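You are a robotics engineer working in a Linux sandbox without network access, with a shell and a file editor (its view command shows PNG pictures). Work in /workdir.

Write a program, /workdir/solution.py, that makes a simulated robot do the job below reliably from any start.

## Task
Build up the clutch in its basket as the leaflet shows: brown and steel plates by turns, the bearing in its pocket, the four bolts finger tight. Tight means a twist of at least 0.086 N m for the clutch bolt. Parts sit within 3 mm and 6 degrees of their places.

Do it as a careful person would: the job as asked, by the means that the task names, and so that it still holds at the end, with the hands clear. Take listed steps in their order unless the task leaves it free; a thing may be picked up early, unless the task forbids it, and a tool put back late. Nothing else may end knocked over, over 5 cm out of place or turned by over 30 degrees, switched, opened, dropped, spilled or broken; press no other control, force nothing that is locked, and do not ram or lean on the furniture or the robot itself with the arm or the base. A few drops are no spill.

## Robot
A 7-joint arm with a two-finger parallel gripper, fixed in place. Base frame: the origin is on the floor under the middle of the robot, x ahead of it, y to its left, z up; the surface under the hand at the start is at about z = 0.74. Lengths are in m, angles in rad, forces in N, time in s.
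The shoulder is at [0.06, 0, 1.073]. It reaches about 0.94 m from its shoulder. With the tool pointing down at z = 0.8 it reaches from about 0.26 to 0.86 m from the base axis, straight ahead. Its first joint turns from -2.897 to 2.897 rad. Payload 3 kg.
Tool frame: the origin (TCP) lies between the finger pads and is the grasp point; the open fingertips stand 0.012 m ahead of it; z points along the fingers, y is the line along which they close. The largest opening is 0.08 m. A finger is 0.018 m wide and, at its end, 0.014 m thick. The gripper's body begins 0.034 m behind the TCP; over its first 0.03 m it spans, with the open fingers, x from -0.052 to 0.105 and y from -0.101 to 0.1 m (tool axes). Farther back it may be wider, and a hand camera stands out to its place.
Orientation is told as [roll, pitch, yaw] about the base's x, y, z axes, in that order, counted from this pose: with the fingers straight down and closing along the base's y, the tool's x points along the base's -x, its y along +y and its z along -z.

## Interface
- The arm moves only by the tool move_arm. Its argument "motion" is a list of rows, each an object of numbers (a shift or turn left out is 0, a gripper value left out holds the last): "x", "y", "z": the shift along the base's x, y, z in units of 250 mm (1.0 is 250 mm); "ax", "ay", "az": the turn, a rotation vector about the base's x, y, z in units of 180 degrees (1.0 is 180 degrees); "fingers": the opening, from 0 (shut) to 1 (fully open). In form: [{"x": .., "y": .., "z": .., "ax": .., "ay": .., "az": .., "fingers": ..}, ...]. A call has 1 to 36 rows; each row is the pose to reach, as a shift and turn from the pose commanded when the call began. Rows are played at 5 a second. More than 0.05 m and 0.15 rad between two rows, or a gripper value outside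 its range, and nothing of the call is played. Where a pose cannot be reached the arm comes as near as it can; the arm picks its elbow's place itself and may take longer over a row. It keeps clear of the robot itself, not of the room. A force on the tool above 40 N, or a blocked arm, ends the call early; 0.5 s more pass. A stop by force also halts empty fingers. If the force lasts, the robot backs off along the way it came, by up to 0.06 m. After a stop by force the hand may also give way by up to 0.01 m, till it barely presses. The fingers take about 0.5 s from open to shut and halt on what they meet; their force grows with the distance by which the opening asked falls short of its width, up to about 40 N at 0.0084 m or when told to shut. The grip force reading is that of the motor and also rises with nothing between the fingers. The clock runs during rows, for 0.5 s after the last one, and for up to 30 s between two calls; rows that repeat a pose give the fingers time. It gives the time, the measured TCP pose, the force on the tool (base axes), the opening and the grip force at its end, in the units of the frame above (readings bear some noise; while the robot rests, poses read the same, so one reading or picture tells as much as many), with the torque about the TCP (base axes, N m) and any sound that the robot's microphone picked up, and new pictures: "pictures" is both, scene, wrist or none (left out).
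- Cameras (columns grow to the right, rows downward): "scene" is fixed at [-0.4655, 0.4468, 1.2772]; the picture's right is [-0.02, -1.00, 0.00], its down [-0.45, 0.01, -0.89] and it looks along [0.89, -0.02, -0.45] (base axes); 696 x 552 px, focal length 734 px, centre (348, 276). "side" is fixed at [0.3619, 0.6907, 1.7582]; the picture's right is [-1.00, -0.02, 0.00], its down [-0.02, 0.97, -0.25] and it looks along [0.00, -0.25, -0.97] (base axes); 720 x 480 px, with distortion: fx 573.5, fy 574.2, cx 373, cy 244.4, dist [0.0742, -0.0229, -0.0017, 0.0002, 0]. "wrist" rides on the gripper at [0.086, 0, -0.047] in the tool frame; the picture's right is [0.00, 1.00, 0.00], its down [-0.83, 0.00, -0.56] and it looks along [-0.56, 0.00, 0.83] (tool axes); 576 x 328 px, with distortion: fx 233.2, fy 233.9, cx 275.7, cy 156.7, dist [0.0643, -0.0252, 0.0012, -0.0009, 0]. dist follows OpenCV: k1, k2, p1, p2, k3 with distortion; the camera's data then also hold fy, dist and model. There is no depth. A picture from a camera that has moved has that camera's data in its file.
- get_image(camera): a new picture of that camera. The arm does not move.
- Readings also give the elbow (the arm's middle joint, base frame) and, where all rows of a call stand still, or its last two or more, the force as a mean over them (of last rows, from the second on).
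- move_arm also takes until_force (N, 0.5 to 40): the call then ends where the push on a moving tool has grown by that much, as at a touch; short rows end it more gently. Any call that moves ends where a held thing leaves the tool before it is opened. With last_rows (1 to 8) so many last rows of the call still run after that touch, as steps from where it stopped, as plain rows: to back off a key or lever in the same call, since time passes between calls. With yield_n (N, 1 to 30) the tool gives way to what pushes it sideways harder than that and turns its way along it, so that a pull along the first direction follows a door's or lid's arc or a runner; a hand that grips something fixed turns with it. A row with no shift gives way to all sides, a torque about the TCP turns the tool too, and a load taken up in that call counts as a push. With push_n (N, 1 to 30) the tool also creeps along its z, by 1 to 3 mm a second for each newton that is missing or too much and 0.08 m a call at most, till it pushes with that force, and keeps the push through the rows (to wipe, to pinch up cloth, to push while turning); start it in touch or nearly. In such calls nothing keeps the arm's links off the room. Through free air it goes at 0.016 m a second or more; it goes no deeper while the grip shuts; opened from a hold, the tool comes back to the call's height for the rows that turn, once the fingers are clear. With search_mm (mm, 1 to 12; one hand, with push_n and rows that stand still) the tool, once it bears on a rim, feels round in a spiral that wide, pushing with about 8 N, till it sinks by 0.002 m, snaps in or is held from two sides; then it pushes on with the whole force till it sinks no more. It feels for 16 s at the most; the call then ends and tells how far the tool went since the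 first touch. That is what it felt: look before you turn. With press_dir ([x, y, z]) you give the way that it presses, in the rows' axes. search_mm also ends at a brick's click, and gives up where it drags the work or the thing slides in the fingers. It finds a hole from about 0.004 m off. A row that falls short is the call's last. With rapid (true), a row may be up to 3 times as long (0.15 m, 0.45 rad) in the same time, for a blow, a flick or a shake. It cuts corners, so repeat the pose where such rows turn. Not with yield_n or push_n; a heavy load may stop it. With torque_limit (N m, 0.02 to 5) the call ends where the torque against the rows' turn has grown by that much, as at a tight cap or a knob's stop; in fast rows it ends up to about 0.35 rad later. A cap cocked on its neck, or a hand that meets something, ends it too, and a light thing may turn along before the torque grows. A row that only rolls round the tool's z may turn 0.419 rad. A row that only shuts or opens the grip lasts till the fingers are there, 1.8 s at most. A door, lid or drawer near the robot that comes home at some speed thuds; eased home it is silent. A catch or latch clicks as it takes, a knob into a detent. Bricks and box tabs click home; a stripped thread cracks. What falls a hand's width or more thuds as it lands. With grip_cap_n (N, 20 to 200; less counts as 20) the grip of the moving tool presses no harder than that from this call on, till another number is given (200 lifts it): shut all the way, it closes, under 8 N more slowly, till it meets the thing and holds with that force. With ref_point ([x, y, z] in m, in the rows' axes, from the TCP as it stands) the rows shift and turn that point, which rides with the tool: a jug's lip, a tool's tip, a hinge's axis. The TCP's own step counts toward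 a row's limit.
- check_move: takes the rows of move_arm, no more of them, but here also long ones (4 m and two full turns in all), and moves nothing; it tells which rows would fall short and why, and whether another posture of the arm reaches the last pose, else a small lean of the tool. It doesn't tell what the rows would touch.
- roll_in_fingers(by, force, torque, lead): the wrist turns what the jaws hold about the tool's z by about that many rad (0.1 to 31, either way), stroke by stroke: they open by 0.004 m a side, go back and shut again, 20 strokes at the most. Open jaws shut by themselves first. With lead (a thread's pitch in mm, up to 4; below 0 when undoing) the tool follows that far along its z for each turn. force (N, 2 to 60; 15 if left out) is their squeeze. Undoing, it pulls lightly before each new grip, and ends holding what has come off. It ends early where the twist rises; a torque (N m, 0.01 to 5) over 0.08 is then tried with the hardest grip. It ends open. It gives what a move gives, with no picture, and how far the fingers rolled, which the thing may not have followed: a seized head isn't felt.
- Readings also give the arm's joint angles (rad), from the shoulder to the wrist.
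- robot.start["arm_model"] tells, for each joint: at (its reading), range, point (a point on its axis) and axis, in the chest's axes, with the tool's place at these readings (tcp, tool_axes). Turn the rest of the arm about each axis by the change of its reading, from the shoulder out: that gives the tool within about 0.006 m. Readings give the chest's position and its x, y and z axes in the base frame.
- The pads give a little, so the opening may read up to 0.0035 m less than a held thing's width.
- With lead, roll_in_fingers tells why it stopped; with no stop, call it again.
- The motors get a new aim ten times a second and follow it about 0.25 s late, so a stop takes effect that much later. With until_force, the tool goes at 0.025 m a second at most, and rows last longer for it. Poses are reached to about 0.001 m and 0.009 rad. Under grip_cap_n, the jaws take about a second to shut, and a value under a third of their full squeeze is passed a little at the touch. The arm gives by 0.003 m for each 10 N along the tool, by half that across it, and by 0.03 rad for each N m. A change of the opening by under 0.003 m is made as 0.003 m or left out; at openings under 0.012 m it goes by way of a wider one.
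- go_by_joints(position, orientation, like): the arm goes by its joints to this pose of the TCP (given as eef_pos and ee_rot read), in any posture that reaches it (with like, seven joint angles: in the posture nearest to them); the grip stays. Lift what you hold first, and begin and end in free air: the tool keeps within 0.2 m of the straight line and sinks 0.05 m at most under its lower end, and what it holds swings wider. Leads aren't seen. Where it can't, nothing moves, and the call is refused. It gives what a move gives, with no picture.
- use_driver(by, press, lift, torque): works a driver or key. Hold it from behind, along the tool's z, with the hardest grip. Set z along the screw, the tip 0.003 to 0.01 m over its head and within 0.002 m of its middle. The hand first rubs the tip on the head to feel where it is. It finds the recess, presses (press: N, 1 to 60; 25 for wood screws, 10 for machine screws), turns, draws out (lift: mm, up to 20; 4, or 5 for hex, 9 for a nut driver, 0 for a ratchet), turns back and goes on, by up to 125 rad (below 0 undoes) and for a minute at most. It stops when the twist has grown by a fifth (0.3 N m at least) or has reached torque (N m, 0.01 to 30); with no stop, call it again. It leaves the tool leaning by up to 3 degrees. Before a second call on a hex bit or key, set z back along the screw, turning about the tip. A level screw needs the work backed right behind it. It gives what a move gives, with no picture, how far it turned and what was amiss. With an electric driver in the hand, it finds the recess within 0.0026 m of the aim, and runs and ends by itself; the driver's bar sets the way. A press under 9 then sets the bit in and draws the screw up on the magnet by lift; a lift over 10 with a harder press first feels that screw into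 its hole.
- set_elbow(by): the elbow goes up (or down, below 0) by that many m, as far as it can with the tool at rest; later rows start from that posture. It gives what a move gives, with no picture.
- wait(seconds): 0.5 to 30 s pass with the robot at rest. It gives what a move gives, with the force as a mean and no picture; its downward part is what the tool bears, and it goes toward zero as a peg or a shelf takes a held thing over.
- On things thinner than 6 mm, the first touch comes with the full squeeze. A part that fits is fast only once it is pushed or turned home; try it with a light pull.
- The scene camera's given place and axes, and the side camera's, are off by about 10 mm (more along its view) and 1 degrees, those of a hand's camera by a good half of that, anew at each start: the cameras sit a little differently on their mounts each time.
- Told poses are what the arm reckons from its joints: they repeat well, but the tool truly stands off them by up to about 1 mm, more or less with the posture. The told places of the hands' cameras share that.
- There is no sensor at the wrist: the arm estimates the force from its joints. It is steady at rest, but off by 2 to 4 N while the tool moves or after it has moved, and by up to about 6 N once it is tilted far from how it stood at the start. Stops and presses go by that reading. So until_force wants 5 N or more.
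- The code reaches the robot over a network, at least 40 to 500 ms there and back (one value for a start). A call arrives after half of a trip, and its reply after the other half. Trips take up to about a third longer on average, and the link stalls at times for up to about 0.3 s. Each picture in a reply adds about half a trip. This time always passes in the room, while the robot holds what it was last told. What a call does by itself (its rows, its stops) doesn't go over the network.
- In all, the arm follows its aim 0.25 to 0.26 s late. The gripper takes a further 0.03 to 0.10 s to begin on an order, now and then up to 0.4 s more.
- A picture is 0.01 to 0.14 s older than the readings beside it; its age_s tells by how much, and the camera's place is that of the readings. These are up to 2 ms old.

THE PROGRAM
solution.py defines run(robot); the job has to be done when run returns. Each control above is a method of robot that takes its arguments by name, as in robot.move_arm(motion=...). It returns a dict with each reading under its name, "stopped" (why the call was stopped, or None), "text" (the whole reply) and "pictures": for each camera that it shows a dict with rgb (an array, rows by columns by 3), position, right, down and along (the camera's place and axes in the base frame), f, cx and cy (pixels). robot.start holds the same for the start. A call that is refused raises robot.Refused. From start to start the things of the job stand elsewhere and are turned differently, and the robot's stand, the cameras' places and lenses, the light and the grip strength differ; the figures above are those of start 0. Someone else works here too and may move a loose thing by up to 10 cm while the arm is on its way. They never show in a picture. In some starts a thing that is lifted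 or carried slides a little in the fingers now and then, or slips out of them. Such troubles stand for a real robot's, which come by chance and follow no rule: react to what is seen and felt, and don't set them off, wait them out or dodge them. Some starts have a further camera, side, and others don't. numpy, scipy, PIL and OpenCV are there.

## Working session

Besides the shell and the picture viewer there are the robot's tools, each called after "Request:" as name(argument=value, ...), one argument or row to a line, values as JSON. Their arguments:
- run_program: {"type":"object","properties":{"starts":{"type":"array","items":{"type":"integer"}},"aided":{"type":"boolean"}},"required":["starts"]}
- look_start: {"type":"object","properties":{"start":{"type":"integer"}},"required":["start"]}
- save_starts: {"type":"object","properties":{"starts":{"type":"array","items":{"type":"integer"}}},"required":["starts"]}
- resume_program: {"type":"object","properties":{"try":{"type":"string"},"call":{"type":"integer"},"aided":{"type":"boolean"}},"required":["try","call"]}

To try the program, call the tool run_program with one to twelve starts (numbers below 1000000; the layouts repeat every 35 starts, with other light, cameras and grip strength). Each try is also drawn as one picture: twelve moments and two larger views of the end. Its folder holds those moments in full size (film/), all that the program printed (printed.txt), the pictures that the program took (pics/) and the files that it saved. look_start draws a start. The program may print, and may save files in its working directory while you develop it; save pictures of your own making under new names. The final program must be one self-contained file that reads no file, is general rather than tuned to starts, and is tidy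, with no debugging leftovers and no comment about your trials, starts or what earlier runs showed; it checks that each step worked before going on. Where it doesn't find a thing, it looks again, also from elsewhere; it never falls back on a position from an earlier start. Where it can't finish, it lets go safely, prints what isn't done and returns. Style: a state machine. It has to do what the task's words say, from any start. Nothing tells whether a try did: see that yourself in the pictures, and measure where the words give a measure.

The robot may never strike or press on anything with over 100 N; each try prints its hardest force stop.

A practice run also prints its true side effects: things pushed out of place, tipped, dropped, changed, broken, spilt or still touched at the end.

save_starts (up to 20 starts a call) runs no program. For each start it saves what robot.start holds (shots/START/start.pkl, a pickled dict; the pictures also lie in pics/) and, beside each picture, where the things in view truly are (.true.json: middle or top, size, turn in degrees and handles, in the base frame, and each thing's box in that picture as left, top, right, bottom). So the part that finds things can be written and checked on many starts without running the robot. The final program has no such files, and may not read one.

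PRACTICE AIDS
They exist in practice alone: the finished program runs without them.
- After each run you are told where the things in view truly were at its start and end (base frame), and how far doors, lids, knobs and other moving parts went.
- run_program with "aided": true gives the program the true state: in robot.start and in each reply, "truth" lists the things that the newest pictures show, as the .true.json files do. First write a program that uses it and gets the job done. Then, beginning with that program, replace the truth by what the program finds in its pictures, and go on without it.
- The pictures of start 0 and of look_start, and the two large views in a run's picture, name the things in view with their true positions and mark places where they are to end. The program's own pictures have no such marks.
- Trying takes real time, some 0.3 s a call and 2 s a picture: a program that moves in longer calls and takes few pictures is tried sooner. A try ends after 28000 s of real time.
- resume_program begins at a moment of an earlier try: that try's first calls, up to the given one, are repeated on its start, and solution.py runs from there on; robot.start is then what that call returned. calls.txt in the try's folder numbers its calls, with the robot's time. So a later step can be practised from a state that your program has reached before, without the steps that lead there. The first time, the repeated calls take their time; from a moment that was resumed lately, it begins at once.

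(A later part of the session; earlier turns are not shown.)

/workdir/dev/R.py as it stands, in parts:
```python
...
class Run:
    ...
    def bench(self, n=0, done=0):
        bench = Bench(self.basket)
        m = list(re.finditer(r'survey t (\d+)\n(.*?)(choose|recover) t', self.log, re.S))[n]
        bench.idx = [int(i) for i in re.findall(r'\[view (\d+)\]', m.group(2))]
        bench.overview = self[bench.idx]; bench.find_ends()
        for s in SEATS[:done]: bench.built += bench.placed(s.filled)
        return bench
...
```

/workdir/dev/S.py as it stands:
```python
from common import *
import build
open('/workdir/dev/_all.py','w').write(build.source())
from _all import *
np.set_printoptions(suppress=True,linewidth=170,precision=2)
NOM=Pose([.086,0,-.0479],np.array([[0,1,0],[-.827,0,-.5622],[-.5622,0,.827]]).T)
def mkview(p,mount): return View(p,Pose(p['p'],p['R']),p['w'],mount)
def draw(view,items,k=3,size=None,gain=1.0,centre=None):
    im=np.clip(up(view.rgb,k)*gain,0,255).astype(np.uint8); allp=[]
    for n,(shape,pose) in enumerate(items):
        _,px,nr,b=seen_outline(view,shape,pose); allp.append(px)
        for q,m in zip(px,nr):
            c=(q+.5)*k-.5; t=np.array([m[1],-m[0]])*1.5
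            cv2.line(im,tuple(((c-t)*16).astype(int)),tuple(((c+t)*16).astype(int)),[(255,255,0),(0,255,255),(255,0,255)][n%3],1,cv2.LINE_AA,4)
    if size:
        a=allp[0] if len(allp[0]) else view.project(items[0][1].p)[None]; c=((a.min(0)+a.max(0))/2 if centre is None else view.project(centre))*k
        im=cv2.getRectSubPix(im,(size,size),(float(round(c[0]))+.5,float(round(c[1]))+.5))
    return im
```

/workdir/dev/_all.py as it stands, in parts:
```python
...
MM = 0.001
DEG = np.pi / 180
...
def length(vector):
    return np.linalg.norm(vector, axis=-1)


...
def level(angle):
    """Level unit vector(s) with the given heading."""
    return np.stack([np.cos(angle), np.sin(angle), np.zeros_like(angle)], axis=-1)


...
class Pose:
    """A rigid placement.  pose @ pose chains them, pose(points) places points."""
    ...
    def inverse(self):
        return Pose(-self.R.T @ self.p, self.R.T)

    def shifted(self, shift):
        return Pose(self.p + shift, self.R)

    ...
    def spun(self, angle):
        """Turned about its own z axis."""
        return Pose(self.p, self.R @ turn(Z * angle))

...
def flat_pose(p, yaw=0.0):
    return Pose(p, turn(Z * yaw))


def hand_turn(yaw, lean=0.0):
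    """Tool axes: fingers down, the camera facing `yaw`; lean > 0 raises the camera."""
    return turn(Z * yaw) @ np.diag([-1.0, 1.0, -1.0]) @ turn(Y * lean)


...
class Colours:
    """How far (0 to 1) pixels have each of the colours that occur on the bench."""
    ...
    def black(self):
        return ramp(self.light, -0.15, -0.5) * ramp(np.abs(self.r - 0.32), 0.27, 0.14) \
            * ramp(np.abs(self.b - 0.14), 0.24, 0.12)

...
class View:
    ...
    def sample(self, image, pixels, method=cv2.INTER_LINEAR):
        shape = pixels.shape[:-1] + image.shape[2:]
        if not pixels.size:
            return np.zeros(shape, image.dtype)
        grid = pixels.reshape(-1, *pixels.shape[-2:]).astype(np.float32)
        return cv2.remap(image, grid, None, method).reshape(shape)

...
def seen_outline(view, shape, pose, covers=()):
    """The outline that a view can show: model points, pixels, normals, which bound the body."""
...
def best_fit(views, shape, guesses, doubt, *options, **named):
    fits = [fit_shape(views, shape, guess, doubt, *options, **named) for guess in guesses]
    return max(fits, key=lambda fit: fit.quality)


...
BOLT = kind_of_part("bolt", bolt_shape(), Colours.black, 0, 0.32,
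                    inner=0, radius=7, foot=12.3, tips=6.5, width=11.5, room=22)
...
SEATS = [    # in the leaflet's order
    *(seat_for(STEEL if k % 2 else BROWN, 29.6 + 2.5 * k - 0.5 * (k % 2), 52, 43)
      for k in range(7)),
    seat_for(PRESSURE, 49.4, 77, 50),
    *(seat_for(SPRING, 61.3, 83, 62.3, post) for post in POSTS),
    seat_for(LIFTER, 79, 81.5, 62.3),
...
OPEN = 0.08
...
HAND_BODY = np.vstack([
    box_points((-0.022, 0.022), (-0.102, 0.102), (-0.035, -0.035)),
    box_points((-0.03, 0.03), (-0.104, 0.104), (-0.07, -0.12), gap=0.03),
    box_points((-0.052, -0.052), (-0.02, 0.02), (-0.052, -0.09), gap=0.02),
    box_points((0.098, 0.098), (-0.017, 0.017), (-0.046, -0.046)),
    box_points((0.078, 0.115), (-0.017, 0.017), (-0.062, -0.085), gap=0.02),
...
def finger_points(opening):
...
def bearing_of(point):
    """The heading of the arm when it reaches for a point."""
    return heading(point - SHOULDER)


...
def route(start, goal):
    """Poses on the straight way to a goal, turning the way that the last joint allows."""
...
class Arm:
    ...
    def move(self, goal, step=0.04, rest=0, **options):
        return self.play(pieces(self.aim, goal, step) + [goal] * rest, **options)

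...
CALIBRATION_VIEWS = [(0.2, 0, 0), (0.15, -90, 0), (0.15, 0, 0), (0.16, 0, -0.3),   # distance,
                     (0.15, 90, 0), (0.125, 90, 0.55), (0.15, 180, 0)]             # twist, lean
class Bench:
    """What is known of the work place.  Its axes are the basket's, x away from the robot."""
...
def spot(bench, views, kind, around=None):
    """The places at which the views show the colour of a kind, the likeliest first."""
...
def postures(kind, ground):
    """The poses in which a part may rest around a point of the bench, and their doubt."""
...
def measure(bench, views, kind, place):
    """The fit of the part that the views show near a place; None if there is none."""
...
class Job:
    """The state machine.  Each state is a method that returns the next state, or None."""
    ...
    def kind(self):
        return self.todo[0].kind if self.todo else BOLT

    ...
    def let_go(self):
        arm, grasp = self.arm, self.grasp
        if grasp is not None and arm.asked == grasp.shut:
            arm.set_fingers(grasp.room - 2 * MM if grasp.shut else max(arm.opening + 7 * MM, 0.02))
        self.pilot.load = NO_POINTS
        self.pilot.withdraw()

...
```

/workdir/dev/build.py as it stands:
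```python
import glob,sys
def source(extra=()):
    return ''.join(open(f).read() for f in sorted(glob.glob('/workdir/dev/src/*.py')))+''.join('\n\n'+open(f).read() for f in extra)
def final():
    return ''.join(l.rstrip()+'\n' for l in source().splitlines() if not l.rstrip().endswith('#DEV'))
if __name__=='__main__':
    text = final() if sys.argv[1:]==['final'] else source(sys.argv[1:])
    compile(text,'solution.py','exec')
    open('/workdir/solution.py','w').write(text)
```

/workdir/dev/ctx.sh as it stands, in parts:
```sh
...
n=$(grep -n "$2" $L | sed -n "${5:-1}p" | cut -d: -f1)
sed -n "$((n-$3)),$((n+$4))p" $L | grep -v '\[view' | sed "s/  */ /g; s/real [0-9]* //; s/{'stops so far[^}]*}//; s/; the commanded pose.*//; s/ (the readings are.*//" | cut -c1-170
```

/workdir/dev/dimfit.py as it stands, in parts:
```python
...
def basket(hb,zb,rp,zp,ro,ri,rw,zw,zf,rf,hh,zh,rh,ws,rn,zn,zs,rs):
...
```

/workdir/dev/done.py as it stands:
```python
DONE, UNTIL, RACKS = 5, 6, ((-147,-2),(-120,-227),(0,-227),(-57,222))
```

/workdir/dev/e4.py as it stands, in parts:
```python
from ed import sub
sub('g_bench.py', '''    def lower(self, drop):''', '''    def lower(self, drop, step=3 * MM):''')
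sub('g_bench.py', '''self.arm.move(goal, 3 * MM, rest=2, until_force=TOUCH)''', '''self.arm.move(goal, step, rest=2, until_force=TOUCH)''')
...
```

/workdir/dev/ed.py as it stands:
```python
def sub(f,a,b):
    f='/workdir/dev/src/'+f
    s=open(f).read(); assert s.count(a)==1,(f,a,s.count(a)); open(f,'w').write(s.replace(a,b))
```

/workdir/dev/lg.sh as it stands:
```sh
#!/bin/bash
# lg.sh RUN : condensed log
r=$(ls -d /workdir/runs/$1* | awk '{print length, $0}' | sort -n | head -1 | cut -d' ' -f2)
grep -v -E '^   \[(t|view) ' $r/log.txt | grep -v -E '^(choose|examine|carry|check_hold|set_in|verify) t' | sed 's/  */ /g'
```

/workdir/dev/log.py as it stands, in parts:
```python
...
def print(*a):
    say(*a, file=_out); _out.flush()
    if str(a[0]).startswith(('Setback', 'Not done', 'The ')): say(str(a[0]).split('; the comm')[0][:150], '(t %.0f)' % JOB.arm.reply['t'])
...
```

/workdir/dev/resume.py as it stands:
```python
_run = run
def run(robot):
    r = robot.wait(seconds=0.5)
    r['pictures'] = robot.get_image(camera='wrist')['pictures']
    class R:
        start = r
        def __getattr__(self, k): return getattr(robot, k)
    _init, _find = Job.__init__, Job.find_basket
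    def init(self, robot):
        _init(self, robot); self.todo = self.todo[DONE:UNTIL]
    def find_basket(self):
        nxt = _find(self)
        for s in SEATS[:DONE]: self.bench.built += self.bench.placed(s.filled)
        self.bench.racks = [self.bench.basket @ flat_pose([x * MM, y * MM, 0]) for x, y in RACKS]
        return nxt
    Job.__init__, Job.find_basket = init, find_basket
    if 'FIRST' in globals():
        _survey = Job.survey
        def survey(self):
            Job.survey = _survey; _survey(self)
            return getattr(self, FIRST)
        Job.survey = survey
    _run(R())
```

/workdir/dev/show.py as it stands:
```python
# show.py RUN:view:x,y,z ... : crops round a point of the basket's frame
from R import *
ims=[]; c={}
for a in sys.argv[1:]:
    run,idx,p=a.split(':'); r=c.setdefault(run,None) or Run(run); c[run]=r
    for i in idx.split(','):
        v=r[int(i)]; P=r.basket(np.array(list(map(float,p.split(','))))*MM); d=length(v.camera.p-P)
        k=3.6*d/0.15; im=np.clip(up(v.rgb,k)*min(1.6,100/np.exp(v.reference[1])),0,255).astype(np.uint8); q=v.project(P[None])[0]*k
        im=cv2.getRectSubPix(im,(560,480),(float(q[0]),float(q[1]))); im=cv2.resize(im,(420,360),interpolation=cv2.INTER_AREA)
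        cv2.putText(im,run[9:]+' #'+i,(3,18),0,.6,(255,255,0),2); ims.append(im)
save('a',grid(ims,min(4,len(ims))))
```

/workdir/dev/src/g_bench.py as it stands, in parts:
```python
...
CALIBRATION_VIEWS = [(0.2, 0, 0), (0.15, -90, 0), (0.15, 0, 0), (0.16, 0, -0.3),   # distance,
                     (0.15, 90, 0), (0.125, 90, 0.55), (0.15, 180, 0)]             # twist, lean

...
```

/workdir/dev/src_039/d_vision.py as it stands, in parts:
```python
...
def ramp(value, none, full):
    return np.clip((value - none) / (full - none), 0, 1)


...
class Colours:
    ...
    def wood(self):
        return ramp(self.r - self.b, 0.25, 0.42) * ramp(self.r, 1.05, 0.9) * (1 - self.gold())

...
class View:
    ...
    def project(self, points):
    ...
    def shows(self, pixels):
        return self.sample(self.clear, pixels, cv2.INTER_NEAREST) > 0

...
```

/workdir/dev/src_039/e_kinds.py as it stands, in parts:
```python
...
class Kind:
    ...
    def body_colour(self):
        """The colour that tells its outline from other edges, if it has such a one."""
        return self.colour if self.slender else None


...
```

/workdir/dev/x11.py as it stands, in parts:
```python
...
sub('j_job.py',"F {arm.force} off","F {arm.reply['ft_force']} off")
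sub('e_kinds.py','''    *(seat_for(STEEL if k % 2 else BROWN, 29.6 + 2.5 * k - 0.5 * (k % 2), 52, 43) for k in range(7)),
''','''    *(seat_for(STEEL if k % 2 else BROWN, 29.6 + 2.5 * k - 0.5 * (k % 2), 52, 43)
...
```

```bash
cd /workdir/dev; grep -n -E "^(examine|survey|search_basket|Setback|pick|plan)|measure bolt|\[view|grasp cost" ../runs/039_start120/log.txt | awk -F'[ :]' '{print}' | sed 's/  */ /g' | awk '/examine t 12[0-9][0-9]/{f=1} f' | tr '\n' ' ' | sed 's/[0-9]*: \[view \([0-9]*\)\]/v\1/g; s/ [0-9]*:\([a-zS]\)/\n\1/g' | cut -c1-420 | head -40
```

```text
966:examine t 1261 v137 v138 v139 973: measure bolt q 0.15 at [ 53.32 -28.12 8.68] tilt 75.8
Setback: the bolt is not where it was
survey t 1279 v140 v141 v142 v143 v144 v145 v146 993: measure bolt q 0.46 at [-142.57 -1.96 8.29] tilt 102.2 994: measure bolt q 0.26 at [-26.25 296.65 7.4 ] tilt 101.0 995: measure bolt q 0.26 at [-26.25 296.65 7.4 ] tilt 101.0 996: measure bolt q 0.26 at [229.18 296.82 7.4 ] tilt 101.0 997: measure bolt q 0.27 at [ 44.72 299.11 7.4 ] tilt 101.0 998: measure bolt q 0.25 at [ -3.43 296.51 7.4 ] tilt 101.0 999: measur
examine t 1307 v147 v148 v149 1007: measure bolt q 0.28 at [-141.74 -2.47 8.63] tilt 102.7
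Setback: the bolt is not where it was
survey t 1329 v150 v151 v152 v153 v154 v155 v156 v157 v158 v159 v160 v161 v162 1039: measure bolt q 0.30 at [-140.2 -3.07 7.39] tilt 101.0
Setback: no bolt is in sight
search_basket t 1396 v163 v164 v165 v166 v167
survey t 1415 v168 v169 v170 v171 v172 v173 v174 v175 v176 v177 v178 v179 v180 1083: measure bolt q 0.26 at [-141.99 -1.97 7.4 ] tilt 101.0 1084: measure bolt q 0.09 at [103.45 300.38 7.41] tilt 101.0 1085: measure bolt q 0.29 at [-71.39 301.63 7.4 ] tilt 101.0 1086: measure bolt q 0.11 at [ 21.48 296.43 7.39] tilt 101.0 1087: measure bolt q 0.18 at [ -3.13 297.73 7.4 ] tilt 101.0 1088: measure bolt q 0.11 at [ 64.29
Setback: no bolt is in sight
search_basket t 1500 v181 v182 v183 v184 v185
survey t 1518 v186 v187 v188 v189 v190 v191 v192 v193 v194 v195 v196 v197 v198 1133: measure bolt q 0.33 at [-139.91 -3.05 7.38] tilt 101.0
examine t 1590 v199 v200 v201 1141: measure bolt q 0.26 at [-141.92 -2.47 9.39] tilt 100.9
Setback: the bolt is not where it was
survey t 1609 v202 v203 v204 v205 v206 v207 v208 v209 v210 v211 v212 v213 v214 1173: measure bolt q 0.27 at [-141.63 -2.52 8.81] tilt 103.0 1174: measure bolt q 0.09 at [-235.09 59.67 7.4 ] tilt 101.0 1175: measure bolt q 0.34 at [-240.34 -195.14 9.18] tilt 76.5 1176: measure bolt q 0.10 at [-237.01 31.72 9.68] tilt 75.9 1177: measure bolt q 0.12 at [-238.3 -104.74 7.4 ] tilt 101.0 1178: measure bolt q 0.14 at [-241.
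examine t 1654 v215 v216 v217
Setback: the bolt is not where it was
survey t 1675 v218 v219 v220 v221 v222 v223 v224 v225 v226 v227 v228 v229 v230 1217: measure bolt q 0.35 at [-139.87 -3.42 6.95] tilt 72.2 1218: measure bolt q 0.08 at [-237.9 185.25 7.4 ] tilt 101.0
examine t 1736 v231 v232 v233 1226: measure bolt q 0.23 at [-142. -2.47 9.17] tilt 103.5
Setback: the bolt is not where it was
survey t 1758 v234 v235 v236 v237 v238 v239 v240 v241 v242 v243 v244 v245 v246 1258: measure bolt q 0.20 at [-141.78 -2.87 7.41] tilt 101.0 1259: measure bolt q 0.09 at [-235.21 63.67 7.4 ] tilt 101.0 1260: measure bolt q 0.11 at [-237.93 -185.3 7.4 ] tilt 101.0 1261: measure bolt q 0.11 at [-240.76 -226.51 7.4 ] tilt 101.0 1262: measure bolt q 0.11 at [-237.77 18.96 7.4 ] tilt 101.0
Setback: no bolt is in sight
search_basket t 1811 v247 v248 v249 v250 v251
survey t 1831 v252 v253 v254 v255 v256 v257 v258 v259 v260 v261 v262 v263 v264 1306: measure bolt q 0.43 at [-140.16 -2.57 7.42] tilt 101.0
examine t 1907 v265 v266 v267 1314: measure bolt q 0.26 at [-141.95 -2.52 9.17] tilt 102.4
Setback: the bolt is not where it was
survey t 1927 v268 v269 v270 v271 v272 v273 v274 v275 v276 v277 v278 v279 v280 1346: measure bolt q 0.28 at [-141.66 -2.07 11.25] tilt 114.9
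Setback: no bolt is in sight
search_basket t 1980 v281 v282 v283 v284 v285
survey t 1999 v286 v287 v288 v289 v290 v291 v292 v293 v294 v295 v296 v297 v298 1390: measure bolt q 0.43 at [-140.51 -2.46 7.42] tilt 101.0 1391: measure bolt q 0.11 at [ 30.09 296.16 7.39] tilt 101.0 1392: measure bolt q 0.10 at [-41.71 294.9 7.4 ] tilt 101.0 1393: measure bolt q 0.13 at [ 0.62 296.96 7.4 ] tilt 101.0 1394: measure bolt q 0.09 at [ 91.8 301.73 7.4 ] tilt 101.0
examine t 2068 v299 v300 v301 1402: measure bolt q 0.25 at [-141.97 -2.31 9.31] tilt 101.3
Setback: the bolt is not where it was
survey t 2092 v302 v303 v304 v305 v306 v307 v308 v309 v310 v311 v312 v313 v314 1434: measure bolt q 0.24 at [-141.9 -2.64 7.42] tilt 101.0 1435: measure bolt q 0.12 at [-237.76 -185.19 7.4 ] tilt 101.0 1436: measure bolt q 0.11 at [-241.89 -214.02 7.4 ] tilt 101.0 1437: measure bolt q 0.14 at [-238.04 188.49 12.89] tilt 100.7 1438: measure bolt q 0.08 at [-235.54 19.3 7.4 ] tilt 101.0 1439: measure bolt q 0.11 at [-2
Setback: no bolt is in sight
search_basket t 2148 v315 v316 v317 v318 v319
survey t 2167 v320 v321 v322 v323 v324 v325 v326 v327 v328 v329 v330 v331 v332 1483: measure bolt q 0.36 at [-141.83 -2.12 8.81] tilt 101.2 1484: measure bolt q 0.12 at [-66.57 295.29 7.4 ] tilt 101.0 1485: measure bolt q 0.12 at [ 9.57 299.3 7.4 ] tilt 101.0 1486: measure bolt q 0.12 at [ 9.57 299.3 7.4 ] tilt 101.0 1487: measure bolt q 0.14 at [-22.48 299.92 7.4 ] tilt 101.0 1488: measure bolt q 0.10 at [ 64.46 300
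examine t 2234 v333 v334 v335 1497: measure bolt q 0.26 at [-141.88 -2.39 9.01] tilt 100.4
Setback: the bolt is not where it was 
```

```bash
cd /workdir/dev; python3 show.py 039_start120:147,148,149,199,200,201,215,216:-142,-2,9; sed -n 28,186p src/d_vision.py
```

```text
class Colours:
    """How far (0 to 1) pixels have each of the colours that occur on the bench."""

    def __init__(self, rgb, reference):
        log = np.log(np.maximum(rgb, 0) + 4) - reference
        self.r, self.b = log[..., 0] - log[..., 1], log[..., 2] - log[..., 1]
        self.light = log[..., 1]

    def green(self):
        return ramp(np.hypot(self.r, self.b), 0.2, 0.1)

    def blue(self):
        return ramp(self.b - 0.8 * self.r, 0.05, 0.18) * ramp(self.b, 0.14, 0.24)

    def grey(self):
        neutral = ramp(np.hypot(self.r - 0.27, self.b - 0.15), 0.2, 0.09)
        return neutral * ramp(self.light, -0.55, -0.3)

    def black(self):
        return ramp(self.light, -0.15, -0.5) * ramp(np.abs(self.r - 0.32), 0.27, 0.14) \
            * ramp(np.abs(self.b - 0.14), 0.24, 0.12)

    def gold(self):
        return ramp(-self.b - 1.3 * self.r, -0.36, -0.22) * ramp(self.r, 0.12, 0.22)

    def wood(self):
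        return ramp(self.r - self.b, 0.25, 0.42) * ramp(self.r, 1.05, 0.9) * (1 - self.gold())

    def brown(self):
        return self.wood() * ramp(self.r - 0.3 * self.light, 0.4, 0.55)

    def red(self):
        return ramp(self.r + self.b, 0.55, 0.95)


class View:
    """A picture of the hand camera, with the pose and opening of the hand."""

    def __init__(self, picture, tool, opening, mount):
        self.rgb = picture["rgb"].astype(np.float32)
        self.smooth = cv2.GaussianBlur(self.rgb, (0, 0), 0.6)
        self.reference = bench_colour(self.rgb)
        self.focal = np.array([picture["f"], picture.get("fy", picture["f"])])
        self.centre = np.array([picture["cx"], picture["cy"]])
        self.distortion = np.array(picture.get("dist", np.zeros(5)), float)
        self.tool, self.opening = tool, opening
        self.set_mount(mount)

    def set_mount(self, mount):
        self.camera = self.tool @ mount
        covered = np.zeros(self.rgb.shape[:2], np.uint8)
        for side in (-1, 1):
            corners = self.project(self.tool(finger_sections(self.opening, side)))
            for pair in zip(corners, corners[1:]):
                hull = cv2.convexHull(np.vstack(pair).round().astype(np.int32))
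                cv2.fillConvexPoly(covered, hull, 1)
        covered[[0, -1]] = covered[:, [0, -1]] = 1
        self.clear = 1 - cv2.dilate(covered, np.ones((5, 5), np.uint8))

    def project(self, points):
        local = (points - self.camera.p) @ self.camera.R
        depth = np.maximum(local[..., 2], 1e-4)
        x, y = local[..., 0] / depth, local[..., 1] / depth
        k1, k2, p1, p2, k3 = self.distortion
        r2 = np.minimum(x * x + y * y, 2.6)
        gain = 1 + r2 * (k1 + r2 * (k2 + r2 * k3)) + 2 * np.clip(p1 * y + p2 * x, -0.1, 0.1)
        pixels = np.stack([x * gain + p2 * r2, y * gain + p1 * r2], axis=-1) * self.focal
        return np.clip(pixels + self.centre, -9999, 9999)

    def sample(self, image, pixels, method=cv2.INTER_LINEAR):
        shape = pixels.shape[:-1] + image.shape[2:]
        if not pixels.size:
            return np.zeros(shape, image.dtype)
        grid = pixels.reshape(-1, *pixels.shape[-2:]).astype(np.float32)
        return cv2.remap(image, grid, None, method).reshape(shape)

    def shows(self, pixels):
        return self.sample(self.clear, pixels, cv2.INTER_NEAREST) > 0

    def colours_at(self, points):
        """The colours seen towards points of the room, and which points are in view."""
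        pixels = self.project(points)
        return Colours(self.sample(self.smooth, pixels), self.reference), self.shows(pixels)


@dataclass
class Edges:
    """Model points paired with the picture edges found beside them."""
    view: View
    points: np.ndarray
    normals: np.ndarray
    targets: np.ndarray
    weights: np.ndarray

    def errors(self, pose):
        return np.sum((self.targets - self.view.project(pose(self.points))) * self.normals, axis=1)

    def slopes(self, pose):
        """How far each point moves across its edge for a nudge of the pose."""
        camera, points = self.view.camera, pose(self.points)
        local = (points - camera.p) @ camera.R
        along = -np.sum(self.normals * local[:, :2], axis=1) / local[:, 2]
        shift = np.c_[self.normals, along] * (self.view.focal[0] / local[:, 2:]) @ camera.R.T
        return np.c_[shift, np.cross(points - pose.p, shift)]


def seen_outline(view, shape, pose, covers=()):
    """The outline that a view can show: model points, pixels, normals, which bound the body."""
    points, tangents, outward = shape.outline(pose.inverse()(view.camera.p))
    pixels = view.project(pose(points))
    along = view.project(pose(points + tangents * 1e-4)) - pixels
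    normals = unit(along[:, ::-1] * [1, -1])
    way_out = np.sum((view.project(pose(points + outward * 1e-4)) - pixels) * normals, axis=1)
    normals[way_out < 0] *= -1
    seen = view.shows(pixels)
    for solid in covers:
        seen &= ~solid.hides(pose(points), view.camera.p)
    return points[seen], pixels[seen], normals[seen], way_out[seen] != 0


def find_edges(view, shape, pose, reach, covers=(), colour=None):
    """Looks up to `reach` pixels across the outline for the most fitting edges."""
    points, pixels, normals, bounding = seen_outline(view, shape, pose, covers)
    if not len(points):
        return Edges(view, points, normals, pixels, np.zeros(0))
    steps = np.arange(-reach - 1.5, reach + 1.6, 0.5)
    across = pixels[:, None] + steps[:, None] * normals[:, None]
    along = (normals[:, ::-1] * [1, -1])[:, None]
    profile = sum(view.sample(view.smooth, across + k * along) for k in (-1, 0, 1)) / 3
    brightness = profile.mean(axis=(1, 2))[:, None] + 20
    rise = length((profile[:, 3:-1] - profile[:, 1:-3]) @ EDGE_CHANNELS.T) / brightness
    before, peak, after = rise[:, :-2], rise[:, 1:-1], rise[:, 2:]
    merit = np.where((peak >= before) & (peak > after), peak ** 2 / (peak ** 2 + 0.06 ** 2), 0)
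    if colour is not None:
        likeness = colour(Colours(profile, view.reference))
        drop = likeness[:, :-6] - likeness[:, 6:]
        merit[bounding] *= np.clip(0.15 + 3 * drop[bounding], 0, 1)
    best = np.argmax(merit * np.exp(-0.5 * (steps[3:-3] / reach) ** 2), axis=1)
    chosen = np.arange(len(points)), best
    bend = np.minimum(before[chosen] - 2 * peak[chosen] + after[chosen], -1e-9)
    offset = steps[3:-3][best] + np.clip(0.25 * (before[chosen] - after[chosen]) / bend, -0.5, 0.5)
    return Edges(view, points, normals, pixels + offset[:, None] * normals, merit[chosen])


@dataclass(eq=False)
class Fit:
    pose: Pose
    quality: float            # share of the visible outline that lies on edges
    count: int                # outline points in view
    information: np.ndarray   # inverse covariance of the pose, from the pictures alone


def spread(xy, z, tilt, yaw):
    """Uncertainty of a pose, in mm and degrees."""
    return np.array([xy * MM, xy * MM, z * MM, tilt * DEG, tilt * DEG, yaw * DEG])
```

View /workdir/v/a.png

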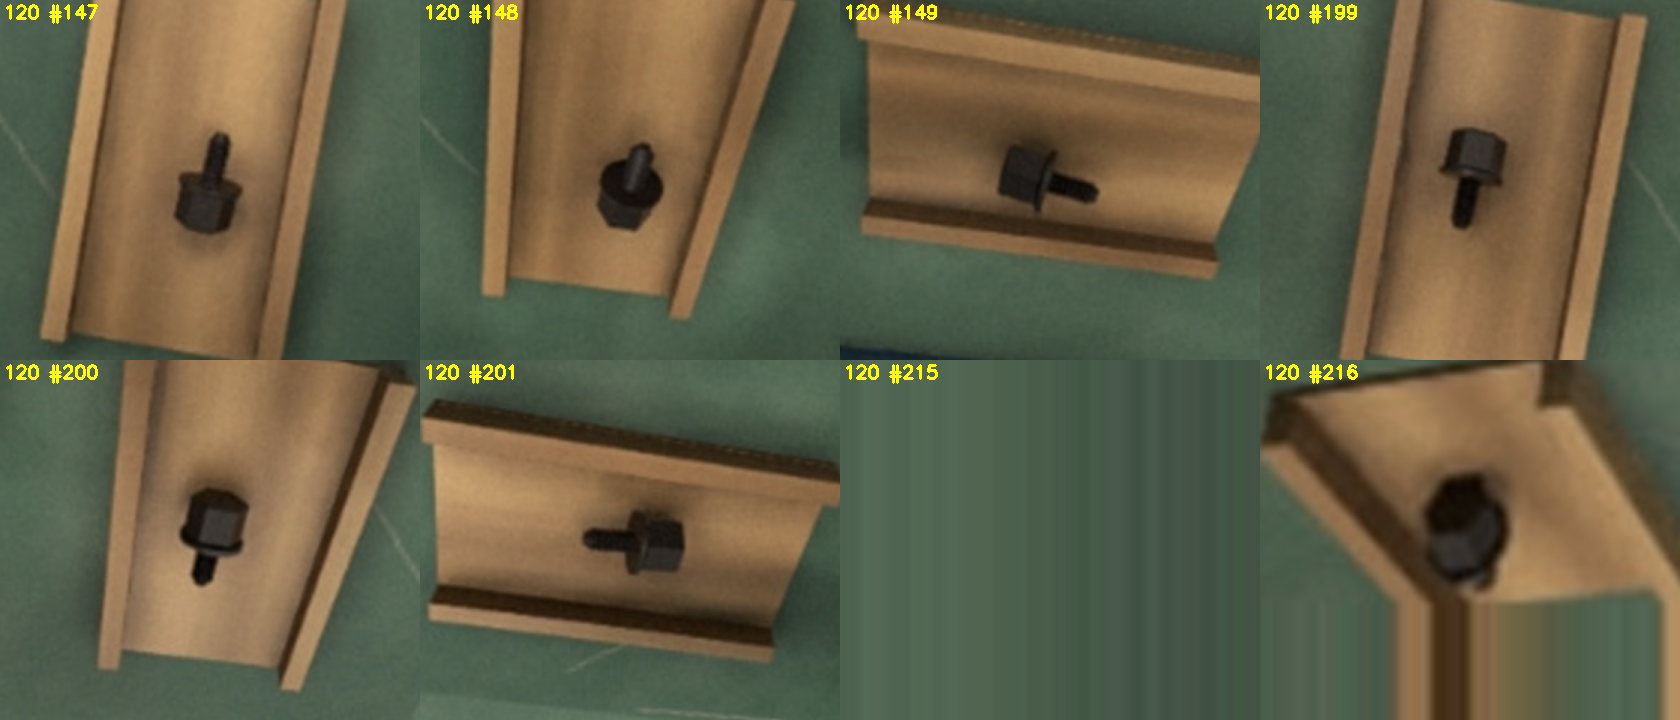

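```bash
cd /workdir/dev; cat u11.py | head -30; cat > z4.py <<'EOF'
from R import *
r = Run('039_start120'); b = r.bench(1, 17)
V = r[[147,148,149]]
fit = None
with open('/dev/null','w') as f:
    pass
for colour in (Colours.black, None):
    best = max((best_fit(V, BOLT.shape, g, d, (7,4,2.5,2,1.5), colour=colour) for g, d in postures(BOLT, r.basket([-0.142,-0.002,0]))), key=lambda f: f.quality)
    print(best.quality, r.basket.inverse()(best.pose.p)*1e3, best.pose.tilt/DEG)
for v in V[:2]:
    pts, px, nr, bd = seen_outline(v, BOLT.shape, best.pose)
    for s in (-3,-2,-1,0,1,2):
        c = Colours(v.sample(v.smooth, (px + s*nr)[bd]), v.reference)
        print(s, 'r', np.percentile(c.r,[10,50,90]), 'b', np.percentile(c.b,[10,50,90]), 'light', np.percentile(c.light,[10,50,90]), 'black %.2f' % c.black().mean())
EOF
timeout 560 python3 z4.py
```

```text
# regression of bench measure on bolts
from R import *
import time,_all
_all.print=lambda a:None
def cases(name):
    r=Run(name); out=[]
    for m in re.finditer(r'examine t \d+\n((?:   .*\n)*)', r.log):
        idx=[int(i) for i in re.findall(r'\[view (\d+)\]',m.group(1))]
        k=re.search(r'measure bolt q ([\d.]+) at \[(.*?)\] tilt ([\d.]+)',m.group(1))
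        if k and len(idx)==2: out.append((idx,float(k.group(1)),np.array(list(map(float,k.group(2).split()))),float(k.group(3))))
    return r,out
n=0;Q=[]
for name in sum((runs(p) for p in sys.argv[1:]),[]) if __name__=="__main__" else []:
    r,C=cases(name); b=Bench(r.basket); b.front,b.back=-.24,.24
    for idx,q,p,tilt in C:
        f=measure(b,r[idx],BOLT,r.basket(p*MM)); n+=1
        tr=[t for t in r.truth(idx[0],'bolt') if length(t[0][:2]-p[:2])<12]
        if f is None: print(name[4:],idx,'was %.2f'%q,p,tilt,'NONE',tr); continue
        P=r.basket.inverse()(f.pose.p)*1e3; Q.append((q,f.quality))
        if length(P-p)>1 or abs(f.pose.tilt/DEG-tilt)>4 or q<.33 or (tr and abs(tr[0][1]-f.pose.tilt/DEG)>10): print(name[4:],idx,'was %.2f'%q,p,tilt,'now %.2f'%f.quality,P.round(1),round(f.pose.tilt/DEG),tr,flush=True)
if n: print(n,np.mean(Q,axis=0))
0.207379662790298 [-141.28   -2.61    7.44] 100.99667256849858
0.7525944290097073 [-141.77   -2.41    8.86] 102.6622756819482
-3 r [0.34 0.43 0.5 ] b [-0.17 -0.01  0.09] light [-1.22 -1.   -0.8 ] black 0.60
-2 r [0.4  0.47 0.53] b [-0.23 -0.09  0.01] light [-1.24 -0.97 -0.78] black 0.27
-1 r [0.45 0.49 0.53] b [-0.23 -0.15 -0.08] light [-1.03 -0.75 -0.59] black 0.05
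0 r [0.44 0.47 0.5 ] b [-0.16 -0.12 -0.08] light [-0.72 -0.39 -0.21] black 0.03
1 r [0.43 0.45 0.47] b [-0.12 -0.09 -0.07] light [-0.3  -0.09  0.05] black 0.03
2 r [0.44 0.46 0.47] b [-0.13 -0.11 -0.07] light [-0.14  0.    0.17] black 0.01
-3 r [0.33 0.4  0.51] b [-0.09  0.01  0.13] light [-1.6  -0.94 -0.7 ] black 0.67
-2 r [0.38 0.46 0.57] b [-0.24 -0.08  0.08] light [-1.57 -0.94 -0.77] black 0.31
-1 r [0.42 0.49 0.57] b [-0.28 -0.16 -0.02] light [-1.29 -0.91 -0.48] black 0.13
0 r [0.44 0.48 0.52] b [-0.21 -0.14 -0.08] light [-0.86 -0.52 -0.06] black 0.05
1 r [0.45 0.47 0.49] b [-0.15 -0.13 -0.09] light [-0.52 -0.21  0.08] black 0.01
2 r [0.46 0.48 0.49] b [-0.17 -0.14 -0.11] light [-0.26 -0.05  0.21] black 0.00
```

```bash
cd /workdir/dev; cat > e7.py <<'EOF'
from ed import sub
sub('d_vision.py', '''    def red(self):''', '''    def dark(self):
        """Black, also where wood beside it tinges it."""
        return np.maximum(self.black(), self.wood() * ramp(self.light, -0.35, -0.9))

    def red(self):''')
sub('e_kinds.py', '''        return self.colour if self.slender else None''', '''        return {Colours.red: Colours.red, Colours.black: Colours.dark}.get(self.colour)''')
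EOF
python3 e7.py; cat > z5.py <<'EOF'
from R import *
_all.print = lambda *a: None
dark = Colours.dark
def fits(b):
    out = []
    for place in spot(b, b.overview, BOLT)[:7]:
        showing = [v for v in b.overview if v.shows(v.project(place[None]))[0]]
        showing.sort(key=lambda v: length(v.camera.p - place))
        q = []
        for c in (Colours.black, dark):
            Colours.dark = c
            f = measure(b, showing[:2], BOLT, place) if showing else None
            q.append(f.quality if f else 0)
        if max(q): out.append('(%d,%d) %.2f>%.2f' % (*(b.basket.inverse()(place)[:2] * 1e3), *q))
    return out
for name in sum((runs(p) for p in sys.argv[1:]), []):
    r = Run(name); n = len(re.findall(r'survey t', r.log))
    for k in sorted({0, n - 1}):
        try: b = r.bench(k)
        except IndexError: continue
        print(name[4:], k, *fits(b), flush=True)
EOF
timeout 570 python3 z5.py '039_*'
```

```text
Traceback (most recent call last):
  File "/workdir/dev/z5.py", line 2, in <module>
    _all.print = lambda *a: None
    ^^^^
NameError: name '_all' is not defined. Did you mean: 'all'?
```

```bash
cd /workdir/dev; sed -i 's/^from R import \*/from R import *\nimport _all/' z5.py; timeout 570 python3 z5.py '039_*'
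```

```text
start113 0 (40,-118) 0.64>0.78 (-1,-141) 0.53>0.53 (89,-118) 0.60>0.81 (-102,-103) 0.68>0.68
start114 0 (40,-118) 0.64>0.76 (-8,-142) 0.44>0.48 (-59,-120) 0.69>0.74 (84,-101) 0.39>0.34
start115 0 (-88,-100) 0.64>0.64 (121,-91) 0.56>0.56 (25,-150) 0.50>0.50 (-46,-142) 0.45>0.46 (229,-200) 0.44>0.44
start115 1 (-88,-100) 0.64>0.64 (121,-91) 0.52>0.52 (-48,-142) 0.46>0.43 (25,-151) 0.38>0.37 (29,-161) 0.38>0.37
start116 0 (150,-127) 0.58>0.58 (-110,-135) 0.52>0.52 (67,-73) 0.56>0.56 (-19,-70) 0.44>0.44 (-148,253) 0.00>0.37
start116 13 (150,-127) 0.56>0.56 (69,-73) 0.50>0.50 (-110,-135) 0.55>0.55 (-19,-72) 0.42>0.42
start117 0 (-110,-127) 0.68>0.68 (68,-82) 0.56>0.57 (1,-145) 0.54>0.54 (74,-141) 0.47>0.49
start117 12 (-110,-127) 0.69>0.69 (69,-84) 0.52>0.55 (1,-145) 0.51>0.42 (74,-141) 0.48>0.50
start118 0 (42,-160) 0.64>0.64 (-100,-76) 0.62>0.62 (126,-75) 0.60>0.60 (27,-96) 0.52>0.55
start118 2 (-100,-78) 0.50>0.51 (42,-160) 0.56>0.57 (126,-76) 0.58>0.58 (27,-97) 0.42>0.44 (-196,-141) 0.37>0.37
start119 0 (-5,-95) 0.38>0.39 (39,-97) 0.51>0.51 (91,-97) 0.59>0.60 (-76,-100) 0.63>0.66
start120 0 (-93,-145) 0.64>0.64 (23,-141) 0.37>0.44 (89,-120) 0.54>0.79 (49,-72) 0.53>0.54 (-112,6) 0.00>0.32 (130,-192) 0.33>0.33 (-193,214) 0.39>0.39
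start120 12 (-142,-5) 0.32>0.78
start121 0 (144,-109) 0.74>0.74 (-73,-85) 0.59>0.59 (62,-141) 0.53>0.54 (32,-73) 0.51>0.52 (84,-261) 0.00>0.33 (-237,285) 0.00>0.35
start122 0 (-57,-76) 0.53>0.53 (39,-80) 0.47>0.47 (141,-114) 0.51>0.51 (1,-84) 0.49>0.48 (133,-259) 0.34>0.34
start123 0 (112,-67) 0.58>0.58 (-22,-149) 0.55>0.56 (47,-72) 0.59>0.59 (-70,-28) 0.50>0.50 (133,-238) 0.36>0.37
start136 0 (90,-120) 0.66>0.82 (-19,-151) 0.55>0.55 (18,-98) 0.50>0.48 (-69,-66) 0.55>0.55 (-234,-177) 0.48>0.48
```

```bash
cd /workdir/dev; grep "^   rack" ../runs/039_start120/log.txt; sed -i 's/flat_pose(\[x \* MM, y \* MM, 0\]) for x, y in RACKS/flat_pose([r[0] * MM, r[1] * MM, 0], sum(r[2:]) * DEG) for r in RACKS/' resume.py; awk '$2>1274 && $2<1283' ../runs/039_start120/calls.txt | tr '\n' ';'; grep -E "^(verify|run_down)" ../runs/039_start120/log.txt | tr '\n' ';'
```

```text
   rack 0.43 at [-147.1    -1.94    0.  ] yaw -90
   rack 0.50 at [-119.08 -226.39    0.  ] yaw 0
   rack 0.56 at [-121.25  221.82    0.  ] yaw 0
   rack 0.57 at [ -98.64 -226.71    0.  ] yaw 0
   rack 0.55 at [-87.16 221.43   0.  ] yaw 0
   rack 0.51 at [  69.58 -226.25    0.  ] yaw 0
   rack 0.46 at [  25.33 -225.75    0.  ] yaw 0
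   rack 0.57 at [ 45.96 221.77   0.  ] yaw 0
   rack 0.59 at [-12.81 221.87   0.  ] yaw 0
667 1274.4 s move_arm;668 1274.5 s get_image;669 1277.3 s wait;670 1278.6 s move_arm;671 1279.0 s check_move;verify t 94;verify t 145;verify t 187;verify t 242;verify t 285;verify t 367;verify t 434;verify t 483;verify t 514;verify t 548;verify t 578;verify t 614;verify t 658;verify t 695;run_down t 772;verify t 854;run_down t 892;verify t 970;run_down t 1180;verify t 1259;
```

```bash
cd /workdir/dev; printf "DONE, UNTIL, RACKS = 17, 99, ((-147,-2,90),(-120,-227),(0,-227),(-57,222))\n" > done.py; python3 build.py log.py done.py resume.py
```

```text
(no output)
```

Request:
resume_program(
  try="039_start120",
  call=670,
)

```text
start 120: the program ran to its end; ended at 1567 s after 166 calls; force stops 1, the hardest at 49 N; side effects: none; picture: runs/042_start120/film.png
truly, at the start (base frame, m): friction plate middle [0.356, 0.415, 0.752], turned -51.0 degrees; steel plate middle [0.517, 0.259, 0.751], turned -49.0 degrees; friction plate middle [0.183, 0.558, 0.752], turned -47.0 degrees; steel plate middle [0.596, 0.343, 0.751], turned -47.0 degrees; friction plate middle [0.29, 0.665, 0.752], turned -45.0 degrees; steel plate middle [0.713, 0.463, 0.749], turned -44.0 degrees; friction plate middle [0.384, 0.759, 0.752], turned -45.0 degrees; pressure plate middle [0.573, 0.584, 0.749], turned -48.0 degrees; clutch spring middle [0.387, 0.626, 0.752], turned -119.0 degrees; clutch spring middle [0.421, 0.667, 0.752], turned -69.0 degrees; clutch spring middle [0.527, 0.658, 0.752], turned -56.0 degrees; clutch spring middle [0.375, 0.586, 0.752], turned -144.0 degrees; lifter plate middle [0.28, 0.513, 0.751], turned -49.0 degrees; release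 bearing middle [0.432, 0.341, 0.745], turned -80.0 degrees; clutch bolt middle [0.495, 0.353, 0.748], turned -124.0 degrees; clutch bolt middle [0.568, 0.432, 0.748], turned 27.0 degrees
truly, at the end (base frame, m): friction plate middle [0.455, 0.517, 0.767], turned 45.0 degrees; steel plate middle [0.456, 0.517, 0.77], turned -44.0 degrees; friction plate middle [0.456, 0.517, 0.772], turned -45.0 degrees; steel plate middle [0.456, 0.517, 0.775], turned -45.0 degrees; friction plate middle [0.457, 0.517, 0.777], turned -45.0 degrees; steel plate middle [0.456, 0.517, 0.78], turned -90.0 degrees; friction plate middle [0.455, 0.517, 0.782], turned -45.0 degrees; pressure plate middle [0.456, 0.517, 0.794], turned -135.0 degrees; clutch spring middle [0.456, 0.543, 0.801], turned -104.0 degrees; clutch spring middle [0.456, 0.493, 0.801], turned -99.0 degrees; clutch spring middle [0.481, 0.518, 0.801], turned -56.0 degrees; clutch spring middle [0.431, 0.517, 0.801], turned -145.0 degrees; lifter plate middle [0.456, 0.518, 0.816], turned 45.0 degrees; release bearing middle [0.456, 0.517, 0.82], turned -27.0 degrees; clutch bolt middle [0.456, 0.542, 0.819], turned 159.0 degrees; clutch bolt middle [0.481, 0.517, 0.818], turned -93.0 degrees
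The clutch is built up and its bolts are tight. (t 1567)
```

```bash
cd /workdir/dev; ./lg.sh 042_start120 | grep -v -E "^ (stroke|tighten w)" | cut -c1-150 | head -40; grep -n "passed its limit" ../runs/042_start120/log.txt | cut -c1-200;  grep -h -B2 "passed its limit" ../runs/03[89]*/log.txt | grep -v '\[view' | sed "s/  */ /g; s/real [0-9]* //; s/{'stops so far[^}]*}//; s/; the commanded pose.*//; s/ (the readings are.*//" | cut -c1-190 | head -60
```

```text
find_basket t 1280
survey t 1312
 measure bolt q 0.57 at [-141.66 -2.58 7.4 ] tilt 101.0
 measure bolt q 0.12 at [-238.47 -156.2 7.4 ] tilt 101.0
 measure bolt q 0.80 at [-141.58 -2.92 9.58] tilt 100.2
plan t 1348
 grasp cost 9.06 own 1.67 final False twist -13 lean 10 r 512 yaw -3 room 29 obstruction 4.28 tips 4.2
pick t 1348
 hover q 0.55 n 65 moved [ 0.29 -0.26 0.04 0.48 0.46 -0.98]
put_down t 1368
 measure bolt q 0.49 at [-153.27 -102.55 7.41] tilt 101.1
plan t 1388
 grasp cost 1.01 own 0.21 final True twist 74 lean 12 r 489 yaw 72 room 22 obstruction 0.00 tips 1.0
pick t 1388
 hover q 0.23 n 50 moved [-0.17 0.07 0.04 -0.24 -0.09 -0.68]
 release at [ 0. 0. 92.], twist -82 lean 89 w 14.0
 off by [ 0.09 -0.26 -0.4 -1.7 0.13 -0.44]
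 part at [-0.98 0.44 92.09]
centre_bolt t 1412
 release at [ 17.68 -17.68 79.4 ], twist 39 lean 0 w 11.9
 off by [-1.08 -0.21 0. -2.02 -3.99 3.49]
 part at [ 17.93 -17.85 84.9 ]
run_down t 1438
 seated q 0.66 n 44 off [-0.29 0.14 0.12 -0. 0.01 0. ]
tighten t 1519
tighten t 1564
finish t 1564
The clutch is built up and its bolts are tight.
real time 351
17:   [t 1312.1 real 841 n16 p [426.9 523.2 830. ] err [ -26.3    7.7  -17.1  -89.3 -141.1 -527.2] F [-3.8, -4.6, -0.7, -0.31] w 79.9 g 0 stopped in row 11: the force on the tool passed its limit at 4
 [t 382.1 n3 p [385.6 446. 796.5] err [ -0.7 -0.1 -19.8 4.2 -2.8 7. ] F [2.5, 3.8, 2.6, -0.13] w 36.9 g 0 {'the tool went since the first touch': [-0.0007, -0.0002, 0.0001]}]
 searched, part at [-0.27 0.38 47.96]
 [t 383.4 n2 p [384.2 444.2 796.7] err [-1.4 -1.8 0.2 -5.7 7. 2. ] F [0.5, -0.1, -0.4, -0.03] w 22.8 g 0 stopped in row 1: the force on the tool passed its limit at 40 N
--
 stroke w 10.8 F [-2.1, -0.6, 2.5] off [-18.1 -17.39 97.64] q [0.855, 0.627, 0.206, 1.82, -0.183, 0.712, 0.904]
 [t 1070.7 n11 p [385.4 562.1 837.6] err [ 0.1 -0.3 -0.1 4.8 1.3 2. ] F [0.3, 0.6, 0.7, 0.14] w 18.7 g 0 {'hardest press of base, trunk or arm so far': '37 N'}]
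 [t 1073.4 n11 p [385.6 562.7 837.4] err [ 0.3 0.3 -0.3 3.7 3.7 655.4] F [-1.4, -1.0, 0.3, -0.01] w 10.8 g 37 stopped in row 10: the force on the tool passed its limit at 40 N
--
 searched, part at [-0.26 -0.18 49.65]
 [t 223.4 n2 p [562. 478. 796.7] err [ 0.1 -3.7 0.1 -8.4 1.7 6.9] F [4.9, 2.1, 7.1, 0.09] w 24.5 g 1 ]
 [t 225.0 n7 p [561.1 477.8 798.1] err [ -0.8 -3.9 -54.5 -8.7 16.6 16.1] F [3.3, 3.5, -2.4, 0.02] w 24.0 g 0 stopped in row 3: the force on the tool passed its limit at 40 N
Setback: the hand was stopped on its way up: stopped in row 3: the force on the tool passed its limit at 40 N
recover t 225
 [t 228.5 n7 p [560.9 478. 800.9] err [ -0.2 0.2 -53.2 7.2 5.5 7. ] F [1.9, 3.4, -2.7, 0.02] w 24.0 g 0 stopped in row 3: the force on the tool passed its limit at 40 N
Setback: the hand was stopped on its way up: stopped in row 3: the force on the tool passed its limit at 40 N
recover t 228
 [t 232.3 n7 p [560.7 478.1 800.4] err [ -0.2 0.1 -56.4 4.3 5.6 7. ] F [5.0, 3.7, -4.1, 0.07] w 24.2 g 0 stopped in row 3: the force on the tool passed its limit at 50 N
Setback: the hand was stopped on its way up: stopped in row 3: the force on the tool passed its limit at 50 N
recover t 232
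 [t 236.1 n7 p [560.2 478.6 800.9] err [ -0.6 0.6 -56. 4.3 4.2 8. ] F [2.1, -0.2, -3.4, 0.02] w 24.2 g 1 stopped in row 4: the force on the tool passed its limit at 52 N
Setback: the hand was stopped on its way up: stopped in row 4: the force on the tool passed its limit at 52 N
```

```bash
cd /workdir/dev; cat > z6.py <<'EOF'
from R import *
basket = flat_pose([0.5, 0.3, 0.74], 0.5)
def check(views):
  for off in (-40, -20, 0, 20, 40):
    b = Bench(basket.spun(off * DEG)); prev = None; out = []
    for distance, twist, lean in views:
        R = hand_turn(bearing_of(basket.p) + twist * DEG, lean)
        goal = Pose(basket(Z * 0.035) - R @ NOM(Z * distance), R)
        way = route(prev, goal) if prev else [goal]; prev = goal
        pts = np.vstack([HAND_BODY, finger_points(OPEN)])
        out.append((min(min(s.distance(p(pts)).min() for s in b.built) for p in way) * 1e3, min((p(pts)[:, 2].min() - 0.74) * 1e3 for p in way)))
    print(off, ' '.join('%.0f/%.0f' % o for o in out))
check(CALIBRATION_VIEWS)
EOF
python3 z6.py
```

```text
-40 62/141 21/99 21/99 21/99 19/94 9/59 5/59
-20 62/141 21/99 21/99 21/99 19/94 9/59 6/59
0 62/141 21/99 21/99 21/99 19/94 9/59 9/59
20 62/141 21/99 21/99 21/99 18/94 9/59 9/59
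40 62/141 21/99 21/99 21/99 18/94 9/59 5/59
```

```bash
cd /workdir/dev; cat > e8.py <<'EOF'
from ed import sub
sub('g_bench.py', '''(0.15, 90, 0), (0.125, 90, 0.55), (0.15, 180, 0)]''', '''(0.15, 180, 0), (0.15, 90, 0), (0.125, 90, 0.55)]''')
EOF
python3 e8.py; python3 z6.py; cat > misalign.py <<'EOF'
import random
_rng = random.Random(5)
_set_in = Job.set_in
_spoilt = set()
def set_in(self):
    if self.kind.ring and id(self.seat) not in _spoilt:
        _spoilt.add(id(self.seat))
        a = _rng.uniform(8, 37) * DEG; d = level(_rng.uniform(0, 6.3) + self.bench.basket.yaw * 9) * _rng.choice([0, 1, 3]) * MM
        self.arm.move(self.arm.aim.spun(a).shifted(d), rest=2)
        print('MISALIGN %s by %.0f deg %.0f mm' % (self.kind.name, a / DEG, length(d) * 1e3))
        self.let_go()
        return self.verify
    return _set_in(self)
Job.set_in = set_in
_choose = Job.choose
def choose(self):
    if len(SEATS) - len(self.todo) >= 7: return self.finish
    return _choose(self)
Job.choose = choose
EOF
python3 build.py log.py misalign.py
```

```text
-40 62/141 21/99 21/99 21/99 20/91 21/99 9/59
-20 62/141 21/99 21/99 21/99 18/91 21/99 9/59
0 62/141 21/99 21/99 21/99 19/91 21/99 9/59
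20 62/141 21/99 21/99 21/99 20/91 21/99 9/59
40 62/141 21/99 21/99 21/99 20/91 21/99 9/59
```

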